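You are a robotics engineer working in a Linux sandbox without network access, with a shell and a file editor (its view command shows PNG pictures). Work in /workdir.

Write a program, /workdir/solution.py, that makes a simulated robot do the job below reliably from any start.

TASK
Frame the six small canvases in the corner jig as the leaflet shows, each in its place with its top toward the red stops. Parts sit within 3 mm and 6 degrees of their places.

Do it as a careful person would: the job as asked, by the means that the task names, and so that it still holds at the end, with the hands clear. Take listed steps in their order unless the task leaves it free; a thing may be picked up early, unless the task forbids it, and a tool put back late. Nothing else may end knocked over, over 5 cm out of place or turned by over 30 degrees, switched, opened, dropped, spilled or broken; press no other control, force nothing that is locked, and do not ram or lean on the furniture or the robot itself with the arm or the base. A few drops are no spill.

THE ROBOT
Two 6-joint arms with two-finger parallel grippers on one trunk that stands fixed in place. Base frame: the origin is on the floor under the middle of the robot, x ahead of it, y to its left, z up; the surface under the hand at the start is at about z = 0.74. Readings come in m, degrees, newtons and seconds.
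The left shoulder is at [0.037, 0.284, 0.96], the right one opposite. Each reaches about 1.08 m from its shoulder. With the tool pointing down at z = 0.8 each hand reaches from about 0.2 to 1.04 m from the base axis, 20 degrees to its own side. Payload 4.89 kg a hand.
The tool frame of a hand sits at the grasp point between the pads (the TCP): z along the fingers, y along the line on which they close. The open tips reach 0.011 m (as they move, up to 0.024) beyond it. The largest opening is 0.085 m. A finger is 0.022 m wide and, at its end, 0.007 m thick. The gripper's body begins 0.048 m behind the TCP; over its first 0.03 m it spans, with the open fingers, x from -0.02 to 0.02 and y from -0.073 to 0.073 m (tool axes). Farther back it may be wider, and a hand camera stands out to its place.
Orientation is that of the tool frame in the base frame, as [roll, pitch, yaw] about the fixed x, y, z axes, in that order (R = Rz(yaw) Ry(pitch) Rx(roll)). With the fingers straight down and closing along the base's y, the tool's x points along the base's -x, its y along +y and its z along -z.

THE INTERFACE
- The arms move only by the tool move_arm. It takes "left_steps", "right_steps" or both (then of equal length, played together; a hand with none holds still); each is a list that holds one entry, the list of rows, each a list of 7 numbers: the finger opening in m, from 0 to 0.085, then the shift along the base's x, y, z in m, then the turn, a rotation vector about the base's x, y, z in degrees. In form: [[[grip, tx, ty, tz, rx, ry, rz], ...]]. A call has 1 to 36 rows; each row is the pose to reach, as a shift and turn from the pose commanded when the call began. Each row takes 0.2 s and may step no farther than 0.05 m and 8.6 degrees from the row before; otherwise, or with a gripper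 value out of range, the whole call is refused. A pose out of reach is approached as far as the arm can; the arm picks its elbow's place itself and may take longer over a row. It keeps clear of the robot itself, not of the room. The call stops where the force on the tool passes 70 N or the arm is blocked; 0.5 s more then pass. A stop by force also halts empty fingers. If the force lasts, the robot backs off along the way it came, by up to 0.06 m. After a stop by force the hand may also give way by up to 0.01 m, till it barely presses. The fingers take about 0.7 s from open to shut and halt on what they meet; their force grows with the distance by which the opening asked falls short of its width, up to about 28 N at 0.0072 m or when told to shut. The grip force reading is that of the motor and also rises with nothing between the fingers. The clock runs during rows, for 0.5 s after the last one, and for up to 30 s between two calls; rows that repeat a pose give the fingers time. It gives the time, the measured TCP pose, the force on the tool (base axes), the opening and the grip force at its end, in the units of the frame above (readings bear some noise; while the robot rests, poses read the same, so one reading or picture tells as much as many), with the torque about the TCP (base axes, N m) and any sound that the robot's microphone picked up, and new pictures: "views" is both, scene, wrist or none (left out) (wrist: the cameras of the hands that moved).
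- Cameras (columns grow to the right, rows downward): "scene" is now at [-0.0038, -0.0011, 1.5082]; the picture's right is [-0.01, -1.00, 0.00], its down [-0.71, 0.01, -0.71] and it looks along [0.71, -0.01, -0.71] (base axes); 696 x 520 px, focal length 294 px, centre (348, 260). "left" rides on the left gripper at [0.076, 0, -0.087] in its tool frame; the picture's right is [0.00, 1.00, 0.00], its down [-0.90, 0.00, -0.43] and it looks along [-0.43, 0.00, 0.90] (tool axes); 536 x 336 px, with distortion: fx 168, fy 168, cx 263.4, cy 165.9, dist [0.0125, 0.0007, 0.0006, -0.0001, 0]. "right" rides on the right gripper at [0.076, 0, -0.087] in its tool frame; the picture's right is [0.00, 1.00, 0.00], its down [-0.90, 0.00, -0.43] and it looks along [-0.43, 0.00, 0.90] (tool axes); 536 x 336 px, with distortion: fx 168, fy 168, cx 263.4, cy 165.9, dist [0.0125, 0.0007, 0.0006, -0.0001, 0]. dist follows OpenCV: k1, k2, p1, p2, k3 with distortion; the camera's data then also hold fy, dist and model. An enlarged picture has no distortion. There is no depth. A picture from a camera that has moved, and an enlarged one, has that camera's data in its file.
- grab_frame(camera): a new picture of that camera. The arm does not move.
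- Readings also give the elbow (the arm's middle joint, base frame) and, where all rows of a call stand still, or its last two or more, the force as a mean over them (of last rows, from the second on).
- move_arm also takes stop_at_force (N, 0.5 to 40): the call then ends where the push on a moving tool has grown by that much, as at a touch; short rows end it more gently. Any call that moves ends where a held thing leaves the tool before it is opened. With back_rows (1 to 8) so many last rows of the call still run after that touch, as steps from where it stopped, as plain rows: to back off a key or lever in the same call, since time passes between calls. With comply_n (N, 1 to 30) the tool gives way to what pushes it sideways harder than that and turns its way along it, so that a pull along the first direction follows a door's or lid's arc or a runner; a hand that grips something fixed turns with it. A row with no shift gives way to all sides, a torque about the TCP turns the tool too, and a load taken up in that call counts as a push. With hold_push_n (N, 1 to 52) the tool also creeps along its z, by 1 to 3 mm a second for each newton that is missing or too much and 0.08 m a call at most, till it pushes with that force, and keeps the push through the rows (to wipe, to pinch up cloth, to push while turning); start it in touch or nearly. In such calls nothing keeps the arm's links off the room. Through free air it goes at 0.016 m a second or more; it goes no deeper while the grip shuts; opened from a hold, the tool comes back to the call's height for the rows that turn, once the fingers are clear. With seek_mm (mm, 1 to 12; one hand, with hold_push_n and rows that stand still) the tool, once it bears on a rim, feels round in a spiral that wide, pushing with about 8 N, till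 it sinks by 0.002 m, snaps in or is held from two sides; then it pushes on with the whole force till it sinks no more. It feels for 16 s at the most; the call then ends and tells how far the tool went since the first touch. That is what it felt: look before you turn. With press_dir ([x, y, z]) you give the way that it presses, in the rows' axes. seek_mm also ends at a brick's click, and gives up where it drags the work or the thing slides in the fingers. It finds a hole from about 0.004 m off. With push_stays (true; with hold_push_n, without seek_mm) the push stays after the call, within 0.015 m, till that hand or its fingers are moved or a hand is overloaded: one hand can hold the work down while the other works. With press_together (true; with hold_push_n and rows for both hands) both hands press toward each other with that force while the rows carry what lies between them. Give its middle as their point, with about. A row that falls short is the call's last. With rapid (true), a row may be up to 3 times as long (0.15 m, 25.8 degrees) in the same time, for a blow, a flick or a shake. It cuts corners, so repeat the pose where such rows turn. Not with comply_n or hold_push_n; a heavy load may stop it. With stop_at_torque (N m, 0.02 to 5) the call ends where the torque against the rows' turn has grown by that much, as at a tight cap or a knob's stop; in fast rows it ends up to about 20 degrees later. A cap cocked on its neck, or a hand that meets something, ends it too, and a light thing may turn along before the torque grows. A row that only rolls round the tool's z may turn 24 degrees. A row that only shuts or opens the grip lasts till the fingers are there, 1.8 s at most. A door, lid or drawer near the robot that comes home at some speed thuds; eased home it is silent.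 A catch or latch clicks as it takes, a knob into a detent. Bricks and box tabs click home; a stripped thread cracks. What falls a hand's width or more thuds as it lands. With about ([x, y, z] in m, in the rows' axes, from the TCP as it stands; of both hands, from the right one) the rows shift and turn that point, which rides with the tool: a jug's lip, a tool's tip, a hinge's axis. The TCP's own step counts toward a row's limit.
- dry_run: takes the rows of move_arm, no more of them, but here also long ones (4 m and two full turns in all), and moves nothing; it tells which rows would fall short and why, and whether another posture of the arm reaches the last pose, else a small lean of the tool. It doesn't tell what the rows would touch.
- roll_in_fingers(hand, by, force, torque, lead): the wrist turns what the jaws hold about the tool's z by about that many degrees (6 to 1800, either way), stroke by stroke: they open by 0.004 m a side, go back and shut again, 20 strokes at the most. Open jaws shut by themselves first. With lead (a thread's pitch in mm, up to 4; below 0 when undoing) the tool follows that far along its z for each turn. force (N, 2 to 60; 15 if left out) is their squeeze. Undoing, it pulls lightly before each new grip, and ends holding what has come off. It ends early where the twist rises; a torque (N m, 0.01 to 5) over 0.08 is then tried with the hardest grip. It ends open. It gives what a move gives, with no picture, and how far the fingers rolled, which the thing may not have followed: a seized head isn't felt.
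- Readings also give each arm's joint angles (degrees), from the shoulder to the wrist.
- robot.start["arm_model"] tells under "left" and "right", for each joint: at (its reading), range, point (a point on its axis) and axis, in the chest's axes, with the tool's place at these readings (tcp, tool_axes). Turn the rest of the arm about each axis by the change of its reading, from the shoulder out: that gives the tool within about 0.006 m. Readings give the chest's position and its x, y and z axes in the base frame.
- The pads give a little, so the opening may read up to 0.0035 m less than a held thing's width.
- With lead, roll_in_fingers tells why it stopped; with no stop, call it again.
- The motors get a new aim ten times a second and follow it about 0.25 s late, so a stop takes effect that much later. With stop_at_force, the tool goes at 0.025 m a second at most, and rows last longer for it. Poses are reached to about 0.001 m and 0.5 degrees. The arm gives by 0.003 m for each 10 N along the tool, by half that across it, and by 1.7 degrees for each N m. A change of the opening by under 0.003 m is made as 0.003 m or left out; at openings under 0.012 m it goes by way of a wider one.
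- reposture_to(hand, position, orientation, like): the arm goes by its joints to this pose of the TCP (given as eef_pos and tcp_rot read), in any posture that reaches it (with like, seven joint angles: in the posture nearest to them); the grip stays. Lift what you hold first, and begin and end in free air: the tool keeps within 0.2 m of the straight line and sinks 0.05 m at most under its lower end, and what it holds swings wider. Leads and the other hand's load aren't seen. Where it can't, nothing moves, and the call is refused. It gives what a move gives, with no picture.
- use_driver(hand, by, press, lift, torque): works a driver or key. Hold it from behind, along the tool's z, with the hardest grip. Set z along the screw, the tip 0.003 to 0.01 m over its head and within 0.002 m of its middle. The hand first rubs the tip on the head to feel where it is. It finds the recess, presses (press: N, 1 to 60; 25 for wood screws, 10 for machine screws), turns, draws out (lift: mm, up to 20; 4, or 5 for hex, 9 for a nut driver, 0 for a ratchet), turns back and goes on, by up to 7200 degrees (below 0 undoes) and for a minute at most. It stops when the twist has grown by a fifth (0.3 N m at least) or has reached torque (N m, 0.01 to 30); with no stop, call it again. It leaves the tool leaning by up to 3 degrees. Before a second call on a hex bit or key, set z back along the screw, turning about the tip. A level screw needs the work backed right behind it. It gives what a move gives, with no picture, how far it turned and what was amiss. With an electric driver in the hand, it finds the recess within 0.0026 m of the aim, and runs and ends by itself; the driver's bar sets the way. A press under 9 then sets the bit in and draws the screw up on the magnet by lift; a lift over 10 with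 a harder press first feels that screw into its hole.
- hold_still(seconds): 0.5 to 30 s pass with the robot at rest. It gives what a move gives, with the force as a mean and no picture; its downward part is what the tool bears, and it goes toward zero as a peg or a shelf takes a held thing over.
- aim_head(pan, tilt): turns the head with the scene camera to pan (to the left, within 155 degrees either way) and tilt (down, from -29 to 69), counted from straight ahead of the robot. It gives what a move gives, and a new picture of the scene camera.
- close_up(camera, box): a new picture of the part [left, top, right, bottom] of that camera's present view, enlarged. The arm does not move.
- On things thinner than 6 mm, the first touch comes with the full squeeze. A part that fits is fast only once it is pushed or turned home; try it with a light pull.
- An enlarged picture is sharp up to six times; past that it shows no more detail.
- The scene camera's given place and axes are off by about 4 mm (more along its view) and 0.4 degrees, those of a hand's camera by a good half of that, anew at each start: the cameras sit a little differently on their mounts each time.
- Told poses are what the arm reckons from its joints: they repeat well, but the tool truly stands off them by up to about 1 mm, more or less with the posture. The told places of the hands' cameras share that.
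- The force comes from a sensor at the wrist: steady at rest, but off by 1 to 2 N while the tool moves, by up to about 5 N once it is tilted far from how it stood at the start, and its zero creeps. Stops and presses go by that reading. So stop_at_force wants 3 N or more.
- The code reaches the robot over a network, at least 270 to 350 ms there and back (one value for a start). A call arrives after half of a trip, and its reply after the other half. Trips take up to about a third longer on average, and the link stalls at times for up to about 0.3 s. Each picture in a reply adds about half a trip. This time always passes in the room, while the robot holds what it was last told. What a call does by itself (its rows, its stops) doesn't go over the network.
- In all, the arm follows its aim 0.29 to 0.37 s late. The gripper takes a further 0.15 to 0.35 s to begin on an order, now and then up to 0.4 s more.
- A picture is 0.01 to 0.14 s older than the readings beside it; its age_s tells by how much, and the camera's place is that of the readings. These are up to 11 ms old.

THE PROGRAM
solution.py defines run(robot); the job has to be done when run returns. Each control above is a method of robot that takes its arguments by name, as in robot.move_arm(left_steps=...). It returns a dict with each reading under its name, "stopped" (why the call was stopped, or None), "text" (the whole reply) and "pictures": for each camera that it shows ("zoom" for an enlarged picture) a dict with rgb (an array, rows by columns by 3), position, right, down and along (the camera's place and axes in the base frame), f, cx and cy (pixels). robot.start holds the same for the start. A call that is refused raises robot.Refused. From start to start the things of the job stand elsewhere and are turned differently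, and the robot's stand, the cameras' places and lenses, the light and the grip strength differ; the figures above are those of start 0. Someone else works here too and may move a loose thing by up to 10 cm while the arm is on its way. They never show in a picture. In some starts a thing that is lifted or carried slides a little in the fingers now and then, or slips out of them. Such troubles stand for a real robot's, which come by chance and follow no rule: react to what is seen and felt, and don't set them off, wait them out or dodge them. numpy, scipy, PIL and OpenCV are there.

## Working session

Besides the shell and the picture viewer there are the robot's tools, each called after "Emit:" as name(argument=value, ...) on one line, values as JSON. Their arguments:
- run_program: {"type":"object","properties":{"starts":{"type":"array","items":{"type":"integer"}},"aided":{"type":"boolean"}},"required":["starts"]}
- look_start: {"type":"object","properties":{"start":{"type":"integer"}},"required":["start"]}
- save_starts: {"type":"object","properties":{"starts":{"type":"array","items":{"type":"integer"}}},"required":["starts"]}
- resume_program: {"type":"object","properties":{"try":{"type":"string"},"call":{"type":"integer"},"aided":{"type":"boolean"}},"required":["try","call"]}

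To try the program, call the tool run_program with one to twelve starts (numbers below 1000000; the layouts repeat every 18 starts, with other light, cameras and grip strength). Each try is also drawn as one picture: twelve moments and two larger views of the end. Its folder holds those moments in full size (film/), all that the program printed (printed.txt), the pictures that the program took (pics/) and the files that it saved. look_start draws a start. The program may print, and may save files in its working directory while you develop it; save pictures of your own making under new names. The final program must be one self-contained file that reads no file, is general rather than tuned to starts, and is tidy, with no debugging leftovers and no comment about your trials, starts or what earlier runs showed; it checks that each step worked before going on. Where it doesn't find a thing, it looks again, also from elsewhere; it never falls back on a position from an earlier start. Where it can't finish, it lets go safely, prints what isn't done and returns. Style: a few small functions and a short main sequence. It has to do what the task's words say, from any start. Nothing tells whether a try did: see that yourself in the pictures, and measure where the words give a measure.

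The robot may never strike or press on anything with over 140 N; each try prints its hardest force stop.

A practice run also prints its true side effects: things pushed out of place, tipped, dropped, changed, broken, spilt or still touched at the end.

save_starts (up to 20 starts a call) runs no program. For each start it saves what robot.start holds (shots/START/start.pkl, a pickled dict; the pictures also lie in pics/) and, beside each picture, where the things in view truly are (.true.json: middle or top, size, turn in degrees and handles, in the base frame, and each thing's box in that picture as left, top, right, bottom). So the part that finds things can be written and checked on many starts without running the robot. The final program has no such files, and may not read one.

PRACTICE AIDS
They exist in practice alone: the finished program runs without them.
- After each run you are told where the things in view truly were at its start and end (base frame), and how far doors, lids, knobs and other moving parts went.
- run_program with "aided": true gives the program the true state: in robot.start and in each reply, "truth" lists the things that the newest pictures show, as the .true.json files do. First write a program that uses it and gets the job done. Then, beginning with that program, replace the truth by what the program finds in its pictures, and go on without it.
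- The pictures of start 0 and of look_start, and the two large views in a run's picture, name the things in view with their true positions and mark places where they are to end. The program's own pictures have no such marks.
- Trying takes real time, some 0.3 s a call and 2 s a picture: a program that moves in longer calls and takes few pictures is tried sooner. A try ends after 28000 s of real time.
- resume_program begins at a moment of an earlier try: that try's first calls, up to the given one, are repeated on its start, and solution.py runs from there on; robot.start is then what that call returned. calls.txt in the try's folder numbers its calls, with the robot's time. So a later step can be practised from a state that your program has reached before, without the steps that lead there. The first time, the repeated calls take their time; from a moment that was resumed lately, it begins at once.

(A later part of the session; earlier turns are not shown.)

```bash
cd /workdir/dev; cat p1_shapes.py
```

```text
"""Frames six small canvases in the corner jig, in the order of the leaflet.

The head camera finds the parts. Each is then measured by a hand camera, picked up,
measured again in the fingers over its seat, lowered until it bears, and checked.
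Poses are 4 x 4 matrices in the base frame, in metres; outlines are given in mm.
"""
import copy
import functools
import itertools
from collections import Counter, namedtuple
from dataclasses import dataclass

import cv2
import numpy as np
from scipy import fft, ndimage, optimize
from scipy.spatial.transform import Rotation

MM = 0.001
DEG = np.pi / 180
TABLE_Z = 0.74
TABLE_DEPTH = 0.59
PLATE = 0.009
HOVER = 0.045
CARRY = 0.016
BORDER = 0.05
ATTEMPTS = 8
SYMMETRIC_MOTIF = "zebra"


class Setback(Exception):
    """A step did not work, but may be tried anew."""


# ---------------------------------------------------------------- geometry

def pose(x=0.0, y=0.0, z=0.0, yaw=0.0):
    """A level pose; yaw in degrees."""
    c, s = np.cos(yaw * DEG), np.sin(yaw * DEG)
    return np.array([[c, -s, 0, x], [s, c, 0, y], [0, 0, 1, z], [0, 0, 0, 1.0]])


def turn(x=0.0, y=0.0, z=0.0):
    """A rotation vector in degrees, as a pose."""
    return twist([0, 0, 0, x * DEG, y * DEG, z * DEG])


def twist(step):
    """A shift followed by a rotation vector in radians, as a pose."""
    result = pose(*step[:3])
    result[:3, :3] = cv2.Rodrigues(np.array(step[3:], float))[0]
    return result


def untwist(T):
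    return np.r_[T[:3, 3], Rotation.from_matrix(T[:3, :3]).as_rotvec()]


def raised(at, height):
    return pose(z=height) @ at


def inv(T):
    return np.linalg.inv(T)


def apply(T, points):
    return np.asarray(points) @ T[:3, :3].T + T[:3, 3]


def yaw_of(T):
    return np.arctan2(T[1, 0], T[0, 0]) / DEG


def tilt_of(T):
    return np.arccos(np.clip(T[2, 2], -1, 1)) / DEG


def distance(A, B):
    return np.linalg.norm((A - B)[:3, 3])


def angle_between(A, B):
    return np.arccos(np.clip((np.sum(A[:3, :3] * B[:3, :3]) - 1) / 2, -1, 1)) / DEG


def levelled(at):
    """The pose turned by the least angle that sets one of its axes upright."""
    axis = np.abs(at[2, :3]).argmax()
    up = at[:3, axis] * np.sign(at[2, axis])
    turning = turn(*unit(cross(up, (0, 0, 1))) * np.arccos(min(up[2], 1)) / DEG)
    return pose(*at[:3, 3]) @ turning @ pose(*-at[:3, 3]) @ at


def wrap(degrees):
    return (degrees + 180) % 360 - 180


def unit(vectors):
    return vectors / (np.linalg.norm(vectors, axis=-1, keepdims=True) + 1e-12)


def cross(a, b):
    return np.array([a[1] * b[2] - a[2] * b[1], a[2] * b[0] - a[0] * b[2], a[0] * b[1] - a[1] * b[0]])


def plane(xs, ys, z):
    """A level grid of points; rows go with x, columns with y."""
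    return np.stack(np.broadcast_arrays(xs[:, None], ys, z), -1)


def leeway(x=0.0, y=0.0, z=0.0, rx=0.0, ry=0.0, rz=0.0):
    """How far a pose may be off along and about its axes, given in mm and degrees."""
    return np.array([x * MM, y * MM, z * MM, rx * DEG, ry * DEG, rz * DEG])


# ---------------------------------------------------------------- shapes

def rectangle(half_x, half_y, x=0.0, y=0.0):
    return np.array([[1, 1], [-1, 1], [-1, -1], [1, -1]]) * [half_x, half_y] + np.array([x, y], float)


def circle(radius, x, y):
    angles = np.arange(16) * np.pi / 8
    return np.c_[np.cos(angles), np.sin(angles)] * radius + [x, y]


def inset(outline, by):
    sides = unit(np.roll(outline, -1, 0) - outline)
    inward = np.sign(cv2.contourArea(np.float32(outline), True)) * sides[:, ::-1] * [-1, 1]
    before = np.roll(inward, 1, 0)
    return outline + by * (inward + before) / (1 + np.sum(inward * before, 1))[:, None]


def prism(outline, bottom, top):
    return [(outline, bottom), (outline, top)]


class Shape:
    """A solid made of lofts, each a list of (outline, height) rings."""

    def __init__(self, *lofts, spacing=2.0):
        edges, self.faces, self.spacing = [], [], spacing * MM
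        for loft in lofts:
            rings = [np.c_[outline, np.full(len(outline), z)] * MM for outline, z in loft]
            self.faces += [rings[0], rings[-1]]
            for ring in rings:
                edges += zip(ring, np.roll(ring, -1, 0))
            for low, high in zip(rings, rings[1:]):
                self.faces += list(np.stack([low, np.roll(low, -1, 0), np.roll(high, -1, 0), high], 1))
                if len(low) < 16:
                    edges += zip(low, high)
        self.points, self.tangents = sample_edges(edges, self.spacing)
        self.corners = np.unique(np.vstack(self.faces), axis=0)
        self.triangles = np.array([f[[0, i, i + 1]] for f in self.faces for i in range(1, len(f) - 1)])
        self.face_starts = np.cumsum([0] + [len(f) - 2 for f in self.faces[:-1]])

    def hides(self, points, eye):
        """Which points lie behind the solid, seen from the eye (all in its own frame)."""
        a, b, c = np.float32(self.triangles - eye).transpose(1, 0, 2)
        rays = np.float32(points - eye)
        u, v, w = rays @ np.cross(a, b).T, rays @ np.cross(b, c).T, rays @ np.cross(c, a).T
        share = np.sum(a * np.cross(b, c), 1) / (u + v + w + 1e-20)
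        limit = 1 - 0.3 * MM / np.linalg.norm(rays, axis=1, keepdims=True)
        hits = (np.sign(u) == np.sign(v)) & (np.sign(u) == np.sign(w)) & (share > 0) & (share < limit)
        return np.logical_xor.reduceat(hits, self.face_starts, axis=1).any(1)


def sample_edges(edges, spacing):
    points, tangents = [], []
    for a, b in edges:
        count = max(1, round(np.linalg.norm(b - a) / spacing))
        points.append(a + np.outer((np.arange(count) + 0.5) / count, b - a))
        tangents.append(np.tile(unit(b - a), (count, 1)))
    return np.vstack(points), np.vstack(tangents)


# A grip: its place across the part (mm), the direction across the jaws' line of closing (degrees), the
# width between the jaws (mm), the tips' height (mm) for seating the part (None if it cannot be seated
# so), at the lowest and at the highest, how far the jaws may stand askew to the part's sides (degrees),
# and the angles by which one finger may stand lower than the other where the room is tight.
Grip = namedtuple("Grip", "y yaw width height lowest highest skew cants", defaults=[()])


@dataclass(eq=False)
class Kind:
    """A kind of part. It looks alike after a turn by period degrees. The hull holds all that stands
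    out, gripped is its shape between the jaws, and these close by squeeze (mm) beyond its width.
    The tumbles are the turns about its x and y in which it may come to lie after a fall."""
    name: str
    shape: Shape
    period: int = 180
    grips: tuple = ()
    tumbles: tuple = ()
    most_lean: int = 54
    squeeze: float = 8
    hull: Shape = None
    gripped: Shape = None

    def __post_init__(self):
        self.hull, self.gripped = self.hull or self.shape, self.gripped or self.shape


@dataclass(eq=False)
class Seat:
    """A place in the jig, the seats of the parts that make that place, and how far above it the jaws let go."""
    kind: Kind
    at: np.ndarray
    supports: tuple = ()
    motif: str = None
    drop: float = 0.0

    @property
    def name(self):
        return f"{self.motif} canvas" if self.motif else self.kind.name

    def takes(self, part):
        return part.kind is self.kind and part.motif == self.motif

    def goals(self, jig):
        either_way = self.kind in (KEY, BATTEN) or self.motif == SYMMETRIC_MOTIF
        return [jig @ self.at @ pose(yaw=yaw) for yaw in ((0, 180) if either_way else (0,))]


def bar_kind(name, half_length, pegs):
    along, into = np.array([-1, -1]) / 2 ** 0.5, np.array([-1, 1]) / 2 ** 0.5
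    notch = np.array([half_length - 30, -8]) + np.array(
        [-4.3 * along, -7.0 * along + 12.2 * into, 7.0 * along + 12.2 * into, 4.3 * along])
    end = np.vstack([[half_length - 10, 12], notch, [half_length - 44, -22]])
    flange = np.vstack([end, end[::-1] * [-1, 1]])
    rim = np.array([[half_length, 22], [-half_length, 22], [10 - half_length, 12], [half_length - 10, 12]])
    pins = [[(circle(3, x, -3), 8), (circle(3, x, -3), 13), (circle(2, x, -3), 15.5)] for x in pegs]
    shape = Shape(prism(flange, 0, 8), prism(rim, 0, 24), *pins, spacing=2.5)
    grips = (Grip(17, 0, 10, 11, 10, 16, 0, (15, 30)),)
    return Kind(name, shape, 360, grips, ((-90, 0), (-42, 0), (25, 0)), most_lean=36)


def key_kind():
    bow = np.array([[12, 6.8], [0, 4.05], [-12, 6.8], [-12, -6.8], [0, -4.05], [12, -6.8]])
    shape = Shape([(inset(bow, 1.3), 0), (bow, 1.3), (bow, 13.7), (inset(bow, 1.3), 15)], spacing=0.8)
    grips = Grip(0, 0, 13.6, 7, 2.5, 10, 50, (8, 16, 24)), Grip(0, 90, 24, None, 2.5, 10, 10, (8, 14))
    return Kind("bow tie key", shape, 180, grips, ((90, 0), (0, 90)))


def batten_kind():
    strip, pads = rectangle(103, 12), [rectangle(14.7, 24.7, x) for x in (-66, 0, 66)]
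    holes = [[(circle(3.6, x, 0), 8)] for x in (-92, 92)]
    blocks = [[(pad, 8), (pad, 14), (inset(pad, 1.5), 16)] for pad in pads]
    shape = Shape(prism(strip, 0, 8), *blocks, *holes, spacing=2.5)
    grips = Grip(0, 0, 49.4, 4, 2.5, 9, 10), Grip(0, 90, 29.4, 9.2, 9, 9, 0)
    return Kind("batten", shape, 180, grips, ((30, 0),), most_lean=36)


def canvas_kind():
    face = rectangle(25, 35)
    grips = Grip(0, 90, 50, 4, 2.5, 8, 30, (4, 7)), Grip(0, 0, 70, None, 2.5, 8, 10, (3, 5))
    hull = Shape(prism(face, 0, 15), prism(rectangle(20, 30), 0, 22))
    return Kind("canvas", Shape(prism(face, 0, 14), spacing=1.5), 180, grips, ((35, 0), (0, 35)), squeeze=3.3,
                hull=hull, gripped=Shape(prism(face - np.sign(face) * [0.5, 0], 0, 14), spacing=1.5))


def jig_kind():
    """The origin lies on the plate, x points to the red stops."""
    plate, label = rectangle(124, 140), rectangle(5.6, 30, 115.3)
    corner = np.array([[0, 0], [0, -40], [14, -40], [14, 14], [-40, 14], [-40, 0]]) + [101.6, 117.6]
    stops = [corner * signs for signs in itertools.product((1, -1), repeat=2)]
    blocks = [[(stop, 0), (stop, 8.7), (inset(stop, 1.5), 12)] for stop in stops]
    shape = Shape(prism(plate, -PLATE / MM, 0), [(label, 0)], *blocks, spacing=3)
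    return Kind("jig", shape)


def tip_reach(opening):
    """How far the finger tips lie beyond the TCP."""
    return np.interp(opening / MM, [14, 30, 50, 70, 85], [24.1, 23.5, 20.8, 16.2, 11]) * MM


def finger_pads(opening):
    tip, half = tip_reach(opening) / MM, opening / MM / 2
    pads = [rectangle(11, 3.3, 0, side * (half + 3.3)) for side in (1, -1)]
    return [[(pad, tip - 37.6), (pad, tip - 3.2), (pad * [0.7, 1], tip)] for pad in pads]


@functools.lru_cache(maxsize=None)
def gripper_shape(opening):
    """Fingers and palm in the tool frame."""
    tip, half = tip_reach(opening) / MM, opening / MM / 2
    links = [[(rectangle(20, 30, 0, side * 43), -70), (rectangle(14, 14, 0, side * (half + 14)), tip - 40),
              (rectangle(7.5, 4.5, 0, side * (half + 6)), tip - 14)] for side in (1, -1)]
    palm = prism(rectangle(20, 40), -78, -48), prism(rectangle(38, 40), -120, -78)
    return Shape(*finger_pads(opening), *links, *palm, spacing=4)


LONG_BAR = bar_kind("long bar", 116.8, [])
SHORT_BAR = bar_kind("short bar", 100.8, [-42, 42])
KEY, BATTEN, CANVAS, JIG = key_kind(), batten_kind(), canvas_kind(), jig_kind()
KEY_MIDDLE = pose(z=7.5 * MM)
TIPPED = [pose(z=z * MM) @ turn(*tumble) @ inv(KEY_MIDDLE) for z, tumble in zip((6.8, 12), KEY.tumbles)]
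# A bar that is let go at this lean falls flat.
PROPPED = pose(y=22 * MM) @ turn(x=-42) @ pose(y=-22 * MM)
# The wrist, the camera and the box across from it, in the tool frame.
WRIST = Shape(prism(circle(42, 0, 0)[::2], -300, -100), prism(rectangle(18, 16, 78), -115, -80),
              prism(rectangle(12, 22, -43), -125, -85), spacing=8)
# The leaflet leans back; its origin is the middle of its foot.
LEAFLET = Shape([(rectangle(0.5, 210), 0), (rectangle(0.5, 210, 151), 262)], spacing=6)
LEAFLET_SHADE = Shape([(rectangle(0.5, 217, -6), -10), (rectangle(0.5, 217, 155), 269)], spacing=100)

# The leaflet's steps. The rows of canvases are listed from left to right.
LONG_SEATS = {x: Seat(LONG_BAR, pose(x * 0.079, 0, 0, -90 * x)) for x in (1, -1)}
SHORT_SEATS = {y: Seat(SHORT_BAR, pose(0, y * 0.095, 0, 90 - 90 * y)) for y in (1, -1)}
KEY_SEATS = [Seat(KEY, pose(x * 0.071, y * 0.087, 0, -45 * x * y), (LONG_SEATS[x], SHORT_SEATS[y]), drop=4 * MM)
             for x in (1, -1) for y in (1, -1)]
BATTEN_SEATS = {x: Seat(BATTEN, pose(x * 0.042, 0, 0.008, 90), tuple(SHORT_SEATS.values())) for x in (1, -1)}
ROWS = [[Seat(CANVAS, pose(x * 0.042, y, 0.016, -90), (BATTEN_SEATS[x],), motif, drop=3 * MM)
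         for y, motif in zip((0.066, 0, -0.066), motifs)]
        for x, motifs in ((1, ("dandelion", "zebra", "ladybird")), (-1, ("leopard", "ginkgo", "knot")))]
STEPS = [list(LONG_SEATS.values()), list(SHORT_SEATS.values()), KEY_SEATS, list(BATTEN_SEATS.values()), *ROWS]
SEATS = [seat for step in STEPS for seat in step]
```

```bash
cd /workdir/dev; cat p2_vision.py p2b_motifs.py p3_arm.py
```

```text
# ---------------------------------------------------------------- pictures

def told_pose(picture):
    camera = pose(*picture["position"])
    camera[:3, :3] = Rotation.from_matrix(np.c_[picture["right"], picture["down"], picture["along"]]).as_matrix()
    return camera


class View:
    """A picture without distortion, and the pose of its camera."""

    def __init__(self, picture, camera):
        self.camera, self.rgb, self.f = camera, picture["rgb"], picture["f"]
        self.centre = np.array([picture["cx"], picture["cy"]]) - 0.5
        self.size = np.array(self.rgb.shape[1::-1])
        self.tone = cv2.GaussianBlur(np.sqrt(self.rgb + np.float32(4)), (0, 0), 0.8)
        self.blockers, self.unexplained = [], np.ones(self.rgb.shape[:2], np.float32)

    def project(self, points):
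        local = apply(inv(self.camera), points)
        return local[..., :2] / np.maximum(local[..., 2:], 1e-3) * self.f + self.centre

    def shows(self, points, blockers=()):
        pixels = self.project(points)
        seen = np.all((pixels > 2) & (pixels < self.size - 3), axis=1)
        for shape, at in [*blockers, *self.blockers]:
            if seen.any():
                back = inv(at)
                seen[seen] = ~shape.hides(apply(back, points[seen]), apply(back, self.camera[:3, 3]))
        return seen

    def tones_at(self, pixels):
        return cv2.remap(self.tone, np.float32(pixels), None, cv2.INTER_LINEAR, borderMode=cv2.BORDER_REPLICATE)

    def colours_at(self, points):
        return self.tones_at(self.project(points)[None])[0] ** 2

    def weights_at(self, pixels):
        return cv2.remap(self.unexplained, np.float32(pixels), None, cv2.INTER_NEAREST)

    def explain(self, solids):
        """From now on, the edges of these solids count for nothing."""
        for shape, at in solids:
            seen = self.shows(apply(at, shape.points), solids)
            ends = shape.points[seen, None] + shape.tangents[seen, None] * [[-shape.spacing / 2], [shape.spacing / 2]]
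            width = int(2 + 2 * MM * self.f / distance(at, self.camera))
            cv2.polylines(self.unexplained, list(np.int32(np.rint(self.project(apply(at, ends))))), False, 0, width)


def stitch(tiles):
    """Joins enlarged pictures that were taken from one place into one picture."""
    f = tiles[0]["f"]
    corners = [(np.array([[0, 0], t["rgb"].shape[1::-1]]) - [t["cx"], t["cy"]]) * f / t["f"] for t in tiles]
    low, high = np.min(corners, (0, 1)), np.max(corners, (0, 1))
    rgb = np.zeros((*np.int32(high - low)[::-1], 3), np.uint8)
    for tile, (corner, _) in zip(tiles, corners):
        scale = f / tile["f"]
        matrix = np.c_[np.eye(2) * scale, corner - low + (scale - 1) / 2]
        cv2.warpAffine(tile["rgb"], matrix, rgb.shape[1::-1], rgb, cv2.INTER_CUBIC, cv2.BORDER_TRANSPARENT)
    return dict(tiles[0], rgb=rgb, cx=-low[0], cy=-low[1])


# ---------------------------------------------------------------- fitting a shape to a picture

def edge_samples(view, shape, at, pivot, blockers):
    """Pixels on the shape's visible edges, their normals, and how a twist moves them across."""
    points = apply(at, shape.points)
    seen = view.shows(points, [(shape, at), *blockers])
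    points, tangents = points[seen], shape.tangents[seen] @ at[:3, :3].T
    pixels = view.project(points)
    normals = unit(view.project(points + tangents * 1e-4) - pixels)[:, ::-1] * [-1, 1]
    moved = [view.project(apply(pivot @ twist(step) @ inv(pivot), points)) for step in np.eye(6) * 1e-5]
    return pixels, normals, np.sum((np.array(moved) - pixels) * normals, 2).T / 1e-5


def edges_across(view, pixels, normals, reach):
    """Strength (0 to 1) and exact offset of the edges within reach of each pixel, at half-pixel steps."""
    offsets = np.arange(-2 * reach - 2, 2 * reach + 3) / 2
    lines = pixels[:, None] + normals[:, None] * offsets[:, None]
    tones = sum(view.tones_at(lines + normals[:, None, ::-1] * [-s, s]) for s in (-2.4, -0.8, 0.8, 2.4)) / 4
    slope = np.linalg.norm(tones[:, 2:] - tones[:, :-2], axis=2)
    before, here, after = slope[:, :-2], slope[:, 1:-1], slope[:, 2:]
    strength = (here > before) * (here >= after) * here ** 2 / (here ** 2 + 0.4 ** 2) * view.weights_at(lines[:, 2:-2])
    return np.float32(strength), offsets[2:-2] + 0.25 * (before - after) / (before - 2 * here + after - 1e-6)


def search_step(view, pixels, normals, jacobian, basis):
    """Tries a grid of twists within the basis; gives the best, a narrower basis and the grid's pitch."""
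    _, effects, axes = np.linalg.svd(jacobian @ basis / len(pixels) ** 0.5, full_matrices=False)
    basis, pitch = basis @ axes.T, 0.4
    while np.prod(2 * np.round(effects / pitch) + 1) > 3000:
        pitch *= 1.1
    grids = [np.arange(-n, n + 1) * pitch / (e + 1e-9) for e, n in zip(effects, np.round(effects / pitch))]
    trials = np.stack(np.meshgrid(*grids), -1).reshape(-1, len(grids))
    shifts = np.float32(trials) @ np.float32(jacobian @ basis).T
    reach = int(min(np.abs(shifts).max() + 3 * pitch + 2, 250))
    width = 2 * int(2 * pitch) + 3
    strength = cv2.blur(cv2.dilate(edges_across(view, pixels, normals, reach)[0], np.ones((1, width))), (width, 1))
    columns = np.clip(np.rint(2 * (shifts + reach)), 0, 4 * reach).astype(int)
    scores = strength[np.arange(len(pixels)), columns].mean(1) - 0.005 * np.sum(trials ** 2, 1)
    return basis @ trials[scores.argmax()], basis * np.minimum(1, 3 * pitch / (effects + 1e-9)), pitch


def fit(view, shape, guess, span, blockers=(), pivot=np.eye(4)):
    """The pose within span of the guess at which the shape's edges lie on the picture's, and a score
    from 0 to 1. The span holds along and about the pivot, a frame fixed in the shape."""
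    at, basis, pitch = guess, np.diag(span)[:, span > 0], np.inf
    for _ in range(8):
        pixels, normals, jacobian = edge_samples(view, shape, at, at @ pivot, blockers)
        if len(pixels) < 12:
            return guess, 0.0
        if pitch < 0.7:
            break
        step, basis, pitch = search_step(view, pixels, normals, jacobian, basis)
        at = at @ pivot @ twist(step) @ inv(pivot)
    strength, offsets = edges_across(view, pixels, normals, 4)
    moved = untwist(inv(guess @ pivot) @ at @ pivot) / (span + 1e-9) * (span > 0)
    jacobian, step, rows = jacobian * span, np.zeros(6), np.arange(len(pixels))
    for tolerance in (1.5, 1.0, 0.7, 0.7, 0.7):
        support = strength * np.exp(-0.5 * ((offsets - (jacobian @ step)[:, None]) / tolerance) ** 2)
        best = support.argmax(1)
        weighted = jacobian.T * support[rows, best]
        step = np.linalg.solve(weighted @ jacobian + 4 * np.eye(6), weighted @ offsets[rows, best] - 4 * moved)
    return at @ pivot @ twist(step * span) @ inv(pivot), float(support.max(1).mean())


def likelier(likely, possible):
    """Of two fits, the one within the narrower leeway, unless the other is clearly better."""
    return possible if possible[1] > likely[1] + 0.05 else likely


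def fit_level(view, shape, guess, span, blockers=()):
    """A fit whose span holds along and about the base's axes."""
    return fit(view, shape, guess, span, blockers, pivot=inv(guess) @ pose(*guess[:3, 3]))


# ---------------------------------------------------------------- finding things on the table

class Finder:
    """Slides a shape's level edges over a picture that is laid flat at the height of each."""
    CELL = 2 * MM

    def __init__(self, view, low, high):
        self.view, self.low, self.spectra = view, np.array(low), {}
        self.middle = (self.low + high) / 2
        self.size = [fft.next_fast_len(int(n)) for n in (high - self.low) / self.CELL]

    def spectrum(self, level):
        """Of the edges in a plane: complex numbers whose angle is twice that of the edge."""
        if level not in self.spectra:
            xs, ys = [a + (np.arange(2 * n) - 0.5) * self.CELL / 2 for a, n in zip(self.low, self.size)]
            pixels = self.view.project(plane(xs, ys, level * self.CELL))
            along_x, along_y = np.gradient(self.view.tones_at(pixels), axis=(0, 1))
            field = np.sum((along_x + 1j * along_y) ** 2, 2) * self.view.weights_at(pixels)
            field = (field / (np.abs(field) + 0.3 ** 2)).reshape(self.size[0], 2, -1, 2).mean((1, 3))
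            self.spectra[level] = fft.fft2(np.complex64(ndimage.gaussian_filter(field, 0.7)))
        return self.spectra[level]

    def scores(self, shape, at):
        eye = apply(inv(pose(*self.middle) @ at), self.view.camera[:3, 3])
        tangents = shape.tangents @ at[:3, :3].T
        seen = ~shape.hides(shape.points, eye) & (np.abs(tangents[:, 2]) < 0.3)
        cells = np.rint(apply(at, shape.points[seen]) / self.CELL).astype(int)
        edges, total = -(tangents[seen] @ [1, 1j, 0]) ** 2, 0
        for level in np.unique(cells[:, 2]):
            template, here = np.zeros(self.size, np.complex64), cells[:, 2] == level
            np.add.at(template, tuple((cells[here, :2] % self.size).T), edges[here])
            total = total + self.spectrum(level) * fft.fft2(template).conj()
        return fft.ifft2(total).real / len(cells)

    def candidates(self, kind, resting):
        """The likely poses of a kind, best first; resting gives its height and lean."""
        radius = np.linalg.norm(kind.shape.corners[:, :2], axis=1).max()
        best, yaws = np.full(self.size, -1.0), np.zeros(self.size)
        for yaw in np.arange(0, 360 if 0 < tilt_of(resting) < 80 else kind.period, 0.005 / radius / DEG):
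            scores = self.scores(kind.shape, pose(yaw=yaw) @ resting)
            yaws[scores > best] = yaw
            best = np.maximum(best, scores)
        cells = np.argwhere(best == ndimage.maximum_filter(best, 5))
        cells = cells[np.argsort(-best[tuple(cells.T)])[:1000]]
        return [pose(*(self.low + cell * self.CELL), 0, yaws[tuple(cell)]) @ resting for cell in cells]


def footprint(shape, at):
    return cv2.convexHull(np.float32(apply(at, shape.corners)[:, :2] / MM))


def overlap(outline, other):
    """The share of a footprint that another one covers."""
    return cv2.intersectConvexConvex(outline, other)[0] / cv2.contourArea(outline)


def find_table(view):
    """The corners (near right, far left) of the dark table top's part that the arms reach."""
    xs, ys = np.arange(0.25, 1.35, 2 * MM), np.arange(-0.85, 0.6, 2 * MM)
    light = view.tones_at(view.project(plane(xs, ys, TABLE_Z))).sum(2)

    def rise(lines):
        return np.diff(np.percentile(lines, 25, axis=0))
    back = np.argmax(rise(light.T[ys > 0.2]) * (xs[1:] > 0.85))
    front = np.argmax(rise(light.T[ys > -0.45]) * (np.abs(xs[back] - xs[1:] - TABLE_DEPTH) < 0.04))
    right = np.argmin(rise(light[front + 10:back - 10]) * (ys[1:] < -0.4))
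    return np.array([xs[front], ys[right]]) + MM, np.array([xs[back], ys[-1]]) + MM


def find_jig(view, low, high):
    guesses = Finder(view, low, high).candidates(JIG, pose(z=TABLE_Z + PLATE))[:2]
    at, score = max((fit(view, JIG.shape, guess, leeway(5, 5, rz=3)) for guess in guesses), key=lambda f: f[1])
    if score < 0.3:
        raise Setback("the jig is not seen")
    stops = np.array([[0.108, y, 0.012] for y in (-0.124, -0.1, 0.1, 0.124)])

    def redness(turned):
        colours = view.colours_at(apply(turned, stops))
        return np.median(colours[:, 0] / colours[:, 1])
    return max(at, at @ pose(yaw=180), key=redness)


def find_parts(view, finder, kinds, taken):
    """(kind, pose) for as many of the listed kinds as the picture shows outside the taken footprints."""
    found, taken = [], list(taken)

    def share_shown(kind, at):
        outline = footprint(kind.shape, at)
        is_free = all(overlap(outline, other) < 0.15 for other in taken)
        return is_free and view.shows(apply(at, kind.shape.points[::3])).mean()

    for group in ([LONG_BAR, SHORT_BAR, BATTEN], [CANVAS], [KEY]):
        wanted, fits = [kind for kind in kinds if kind in group], []
        for kind in filter(wanted.count, group):
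            guesses = (at for at in finder.candidates(kind, pose(z=TABLE_Z)) if share_shown(kind, at) > 0.5)
            for guess in itertools.islice(guesses, 25):
                at, score = fit(view, kind.shape, guess, leeway(6, 6, 3, rz=20 if kind is KEY else 5))
                fits.append((kind, at, score * share_shown(kind, at) ** 0.5))
        for kind, at, score in sorted(fits, key=lambda f: -f[2]):
            if score > (0.35 if kind is BATTEN else 0.46) and kind in wanted and share_shown(kind, at):
                found.append((kind, at))
                taken.append(footprint(kind.shape, at))
                wanted.remove(kind)
    return found


def resting_poses(kind):
    """Leans and heights at which a part may have come to rest on the table or on other things."""
    for tumble in ((0, 0), *kind.tumbles):
        leaning = turn(*tumble)
        for height in (0, 9, 17, 27, 38) if tilt_of(leaning) % 90 < 1 else (0, 9, 17):
            yield raised(leaning, TABLE_Z + height * MM - apply(leaning, kind.shape.corners)[:, 2].min())


def credence(view, kind, at, score):
    """A fit's score. Any long edge is much like a bar's sides, and its dark wood may show few edges,
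    so for a bar its ends and its colour count as well."""
    if kind not in (LONG_BAR, SHORT_BAR):
        return score
    ends, crosswise = copy.copy(kind.shape), np.abs(kind.shape.tangents[:, 0]) < 0.9
    ends.points, ends.tangents = ends.points[crosswise], ends.tangents[crosswise]
    core = plane(np.arange(-60, 61, 8), np.array([-14, 5, 17]), 4).reshape(-1, 3) * MM
    red, green, blue = view.colours_at(apply(at, core)).T
    return (score * fit(view, ends, at, leeway(0.2))[1]) ** 0.5 + 0.22 * np.mean((red > 1.45 * green) & (red > 2.5 * blue))


def find_stray(view, kind, around, could_rest):
    """The likeliest pose of a part near a point, however it has fallen, and its score."""
    def is_possible(at):
        return could_rest(kind, at) and view.shows(apply(at, kind.shape.points)).mean() > 0.7

    finder, fits = Finder(view, around[:2] - 0.2, around[:2] + 0.2), [(np.eye(4), 0.0)]
    for resting in resting_poses(kind):
        for guess in itertools.islice(filter(is_possible, finder.candidates(kind, resting)), 3):
            for lean in (0, 16):
                at, score = fit(view, kind.shape, guess, leeway(4, 4, 5, lean, lean, 8))
                if angle_between(at, guess) < 35 and is_possible(at):
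                    fits.append((at, credence(view, kind, at, score)))
    return max(fits, key=lambda f: f[1])


# ---------------------------------------------------------------- telling the canvases apart

def rosette(x, y, first):
    arcs = [(first + 120 * third + np.array([-30, 0, 30])) * DEG for third in range(3)]
    return [(9, [(x, y)] * 2)] + [(3, np.c_[np.cos(arc), np.sin(arc)] * 6.5 + [x, y]) for arc in arcs]


# What stands out on each canvas, top up, as strokes (width, points); width 0 fills an outline.
# The zebra looks the same after a half turn, so either of its ends serves as the top.
MOTIFS = {
    "dandelion": [(34, [(0, 13)] * 2), (3, [(0, -5), (3, -18), (0, -30), (-10, -22), (-17, -11)])],
    "zebra": [(5, [(-21, y - 3), (-14, y + 1), (-8, y + 3), (8, y - 3), (14, y - 1), (21, y + 3)])
              for y in np.linspace(-27, 27, 5)],
    "ladybird": [(16, [(0, 16.5)] * 2), (3.5, [(0, 5), (2.5, -14), (-2, -30)]),
                 (3.5, [(-18, -8), (-12, -20), (-2, -30), (11, -18), (17.5, -2)])],
    "leopard": [stroke for spot in ((-11, 23, 35), (12, 17, 59), (0, 0, 41), (-12, -17, 23), (11, -23, 47))
                for stroke in rosette(*spot)],
    "ginkgo": [(0, [(0, -5.5), (19, 10), (14, 21), (5, 27), (0, 23), (-5, 27), (-14, 21), (-19, 10)]),
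               (3, [(0, -5), (2, -18), (-3, -31)])],
    "knot": [(0, [(-2, 30), (5, 28), (10, 22), (15, 16), (18, 2), (16.5, -9), (11, -19), (5, -27), (0, -26.5),
                  (-11, -23), (-16, -14), (-18.5, -3), (-16, 12), (-12, 20), (-5, 25)])],
}
FACE_X, FACE_Y = np.meshgrid(np.arange(-23.5, 24, 0.5), np.arange(-33.5, 34, 0.5))


def outlines_of(face):
    """A canvas's face without its shading, scaled to unit length."""
    detail = np.tanh(3 * (cv2.GaussianBlur(face, (0, 0), 1.2) - cv2.GaussianBlur(face, (0, 0), 5)))
    return unit((detail - detail.mean()).ravel())


@functools.lru_cache(maxsize=None)
def sketch(motif):
    face = np.zeros(FACE_X.shape, np.float32)
    for width, points in MOTIFS[motif]:
        line = [np.int32(np.rint((np.array(points) - [FACE_X.min(), FACE_Y.min()]) * 8))]
        if width:
            cv2.polylines(face, line, False, -1, int(2 * width - 1), shift=2)
        else:
            cv2.fillPoly(face, line, -1, shift=2)
    return outlines_of(face)


def likeness(view, at, motif):
    """How much a canvas looks like the motif, from -1 to 1: as its pose has it, and after a half turn."""
    faces = [view.tones_at(view.project(apply(at, np.stack([FACE_X, FACE_Y, np.full_like(FACE_X, z)], -1) * MM)))
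             for z in (14.5, 15.5, 16.5)]
    faces = [outlines_of(2 * np.log(face).mean(2)) for face in faces]
    return np.max([[face @ sketch(motif), face[::-1] @ sketch(motif)] for face in faces], axis=0)

# ---------------------------------------------------------------- the arms

def tool_pose(position, yaw, lean=0.0):
    """Fingers down; at yaw 0 the camera is toward the robot, and a positive lean raises it."""
    return pose(*position, yaw) @ turn(y=180 + lean)


class Camera:
    """The mount is the camera's pose on what carries it: a hand's tool or, for the head, the base."""

    def __init__(self, robot, name, picture, carrier=np.eye(4)):
        self.robot, self.name, self.whole = robot, name, View(picture, told_pose(picture))
        self.mount = inv(carrier) @ self.whole.camera

    def enlarge(self, points, carrier=np.eye(4), tiles=1):
        """Enlarged pictures that, side by side, show the points."""
        self.whole.camera, size = carrier @ self.mount, self.whole.size
        pixels = np.clip(self.whole.project(points), 0, size)
        extent = np.ptp(pixels, axis=0) / [tiles, 1]
        half = size * np.clip(np.max((extent + 8) / size), 1 / 6, 1) / 2
        middles = [np.clip(pixels.min(0) + extent * [tile + 0.5, 0.5], half, size - half) for tile in range(tiles)]
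        boxes = [np.rint(np.r_[middle - half, middle + half]).astype(int).tolist() for middle in middles]
        return [self.robot.close_up(camera=self.name, box=box)["pictures"]["zoom"] for box in boxes]

    def calibrate(self, view, shape, at, span):
        """Corrects the mount, and the view, by a shape whose pose is known."""
        seen, score = fit(view, shape, at, span, pivot=inv(at) @ view.camera)
        if score < 0.3:
            raise Setback(f"the {self.name} camera could not be checked")
        change = inv(view.camera) @ at @ inv(seen) @ view.camera
        self.mount, view.camera = self.mount @ change, view.camera @ change


# What a hand holds: the part, its pose in the tool frame, and the opening at which the jaws let go of it.
Load = namedtuple("Load", "part in_hand opening")


class Arm:
    REACH, ROLL_LIMIT = 0.808, 168

    def __init__(self, robot, side):
        self.robot, self.side, self.sign = robot, side, 1 if side == "right" else -1
        self.base = np.array([0.06, -0.42 * self.sign, 0.96])
        self.note(robot.start)
        self.camera = Camera(robot, side, robot.start["pictures"][side], self.tool)
        self.home = tool_pose((0.5, -0.28, 1.27) if side == "right" else (0.45, 0.4, 1.27), 0)
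        self.asked, self.load = 0.085, None

    def note(self, reply):
        self.tool = pose(*reply[self.side + "_eef_pos"])
        self.tool[:3, :3] = Rotation.from_euler("xyz", reply[self.side + "_tcp_rot"], degrees=True).as_matrix()
        self.opening = reply[self.side + "_gripper_width"]

    def held(self):
        return self.tool @ self.load.in_hand

    def wrist(self, position, axis):
        """The forearm's end, and the tool's x axis at no roll, for a TCP and a direction of the fingers."""
        centre = position - 0.242 * axis
        x, y, _ = centre - self.base
        heading = np.arctan2(y, x) - self.sign * np.arcsin(0.134 / max(np.hypot(x, y), 0.2))
        across = np.array([-np.sin(heading), np.cos(heading), 0])
        inward = unit(cross(across, axis))
        return centre + 0.1 * inward - 0.127 * self.sign * across, inward

    def coordinates(self, tool):
        """TCP, direction of the fingers, and the roll of the last joint."""
        inward = self.wrist(tool[:3, 3], tool[:3, 2])[1]
        return np.r_[tool[:3, 3], tool[:3, 2], np.arctan2(-inward @ tool[:3, 1], inward @ tool[:3, 0]) / DEG]

    def tool_at(self, coordinates):
        position, axis, roll = coordinates[:3], unit(coordinates[3:6]), coordinates[6]
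        inward, tool = self.wrist(position, axis)[1], pose(*position)
        tool[:3, :3] = np.c_[inward, cross(axis, inward), axis]
        return tool @ pose(yaw=roll)

    def reaches(self, tool):
        forearm = self.wrist(tool[:3, 3], tool[:3, 2])[0]
        return (0.2 < np.linalg.norm(forearm - self.base) < self.REACH
                and abs(self.coordinates(tool)[6]) < self.ROLL_LIMIT)

    def path(self, stations, stride=0.04):
        """Poses along straight lines through the stations, with the last joint kept within its range."""
        poses = []
        for a, b in zip(stations, stations[1:]):
            start, end = self.coordinates(a), self.coordinates(b)
            for count in itertools.count(int(np.linalg.norm((end - start)[:3]) / stride) + 1):
                leg = [self.tool_at(c) for c in np.linspace(start, end, count + 1)]
                if all(angle_between(p, q) < 8.2 for p, q in zip(leg, leg[1:])):
                    break
            poses += leg[1:]
        return poses

    def play(self, poses, **guard):
        """Goes through the poses; tells why it was stopped on the way, if it was."""
        for first in range(0, len(poses), 36):
            rows = [[self.asked, *(at - self.tool)[:3, 3], *untwist(at @ inv(self.tool))[3:] / DEG]
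                    for at in poses[first:first + 36]]
            reply = self.robot.move_arm(**{self.side + "_steps": [np.array(rows).tolist()]}, **guard)
            self.note(reply)
            if reply["stopped"]:
                return reply["stopped"]
        return None

    def move(self, *stations, stride=0.04):
        stopped = self.play(self.path([self.tool, *stations], stride))
        if stopped or distance(self.tool, stations[-1]) > 0.01:
            raise Setback(f"the {self.side} arm did not arrive: {stopped or 'it fell short'}")

    def feel(self, *stations, stride, force):
        return self.play(self.path([self.tool, *stations], stride), stop_at_force=force)

    def set_jaws(self, opening):
        self.asked = min(opening, 0.085) if opening > 0.012 else 0.0
        return self.play([self.tool] * 2)

    def grip(self, opening):
        """Begins anew if the closing is cut short, as it is when a part shifts between the jaws."""
        wide = self.asked
        for _ in range(4):
            if not self.set_jaws(opening):
                return
            self.set_jaws(wide)

    def is_holding(self):
        self.note(self.robot.hold_still(seconds=1))
        return self.opening > self.asked + 0.3 * MM

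    def look(self, points):
        self.note(self.robot.hold_still(seconds=0.5))
        view = View(self.camera.enlarge(points, self.tool)[0], self.tool @ self.camera.mount)
        view.blockers = [(gripper_shape(round(self.opening, 3)), self.tool)]
        return view
```

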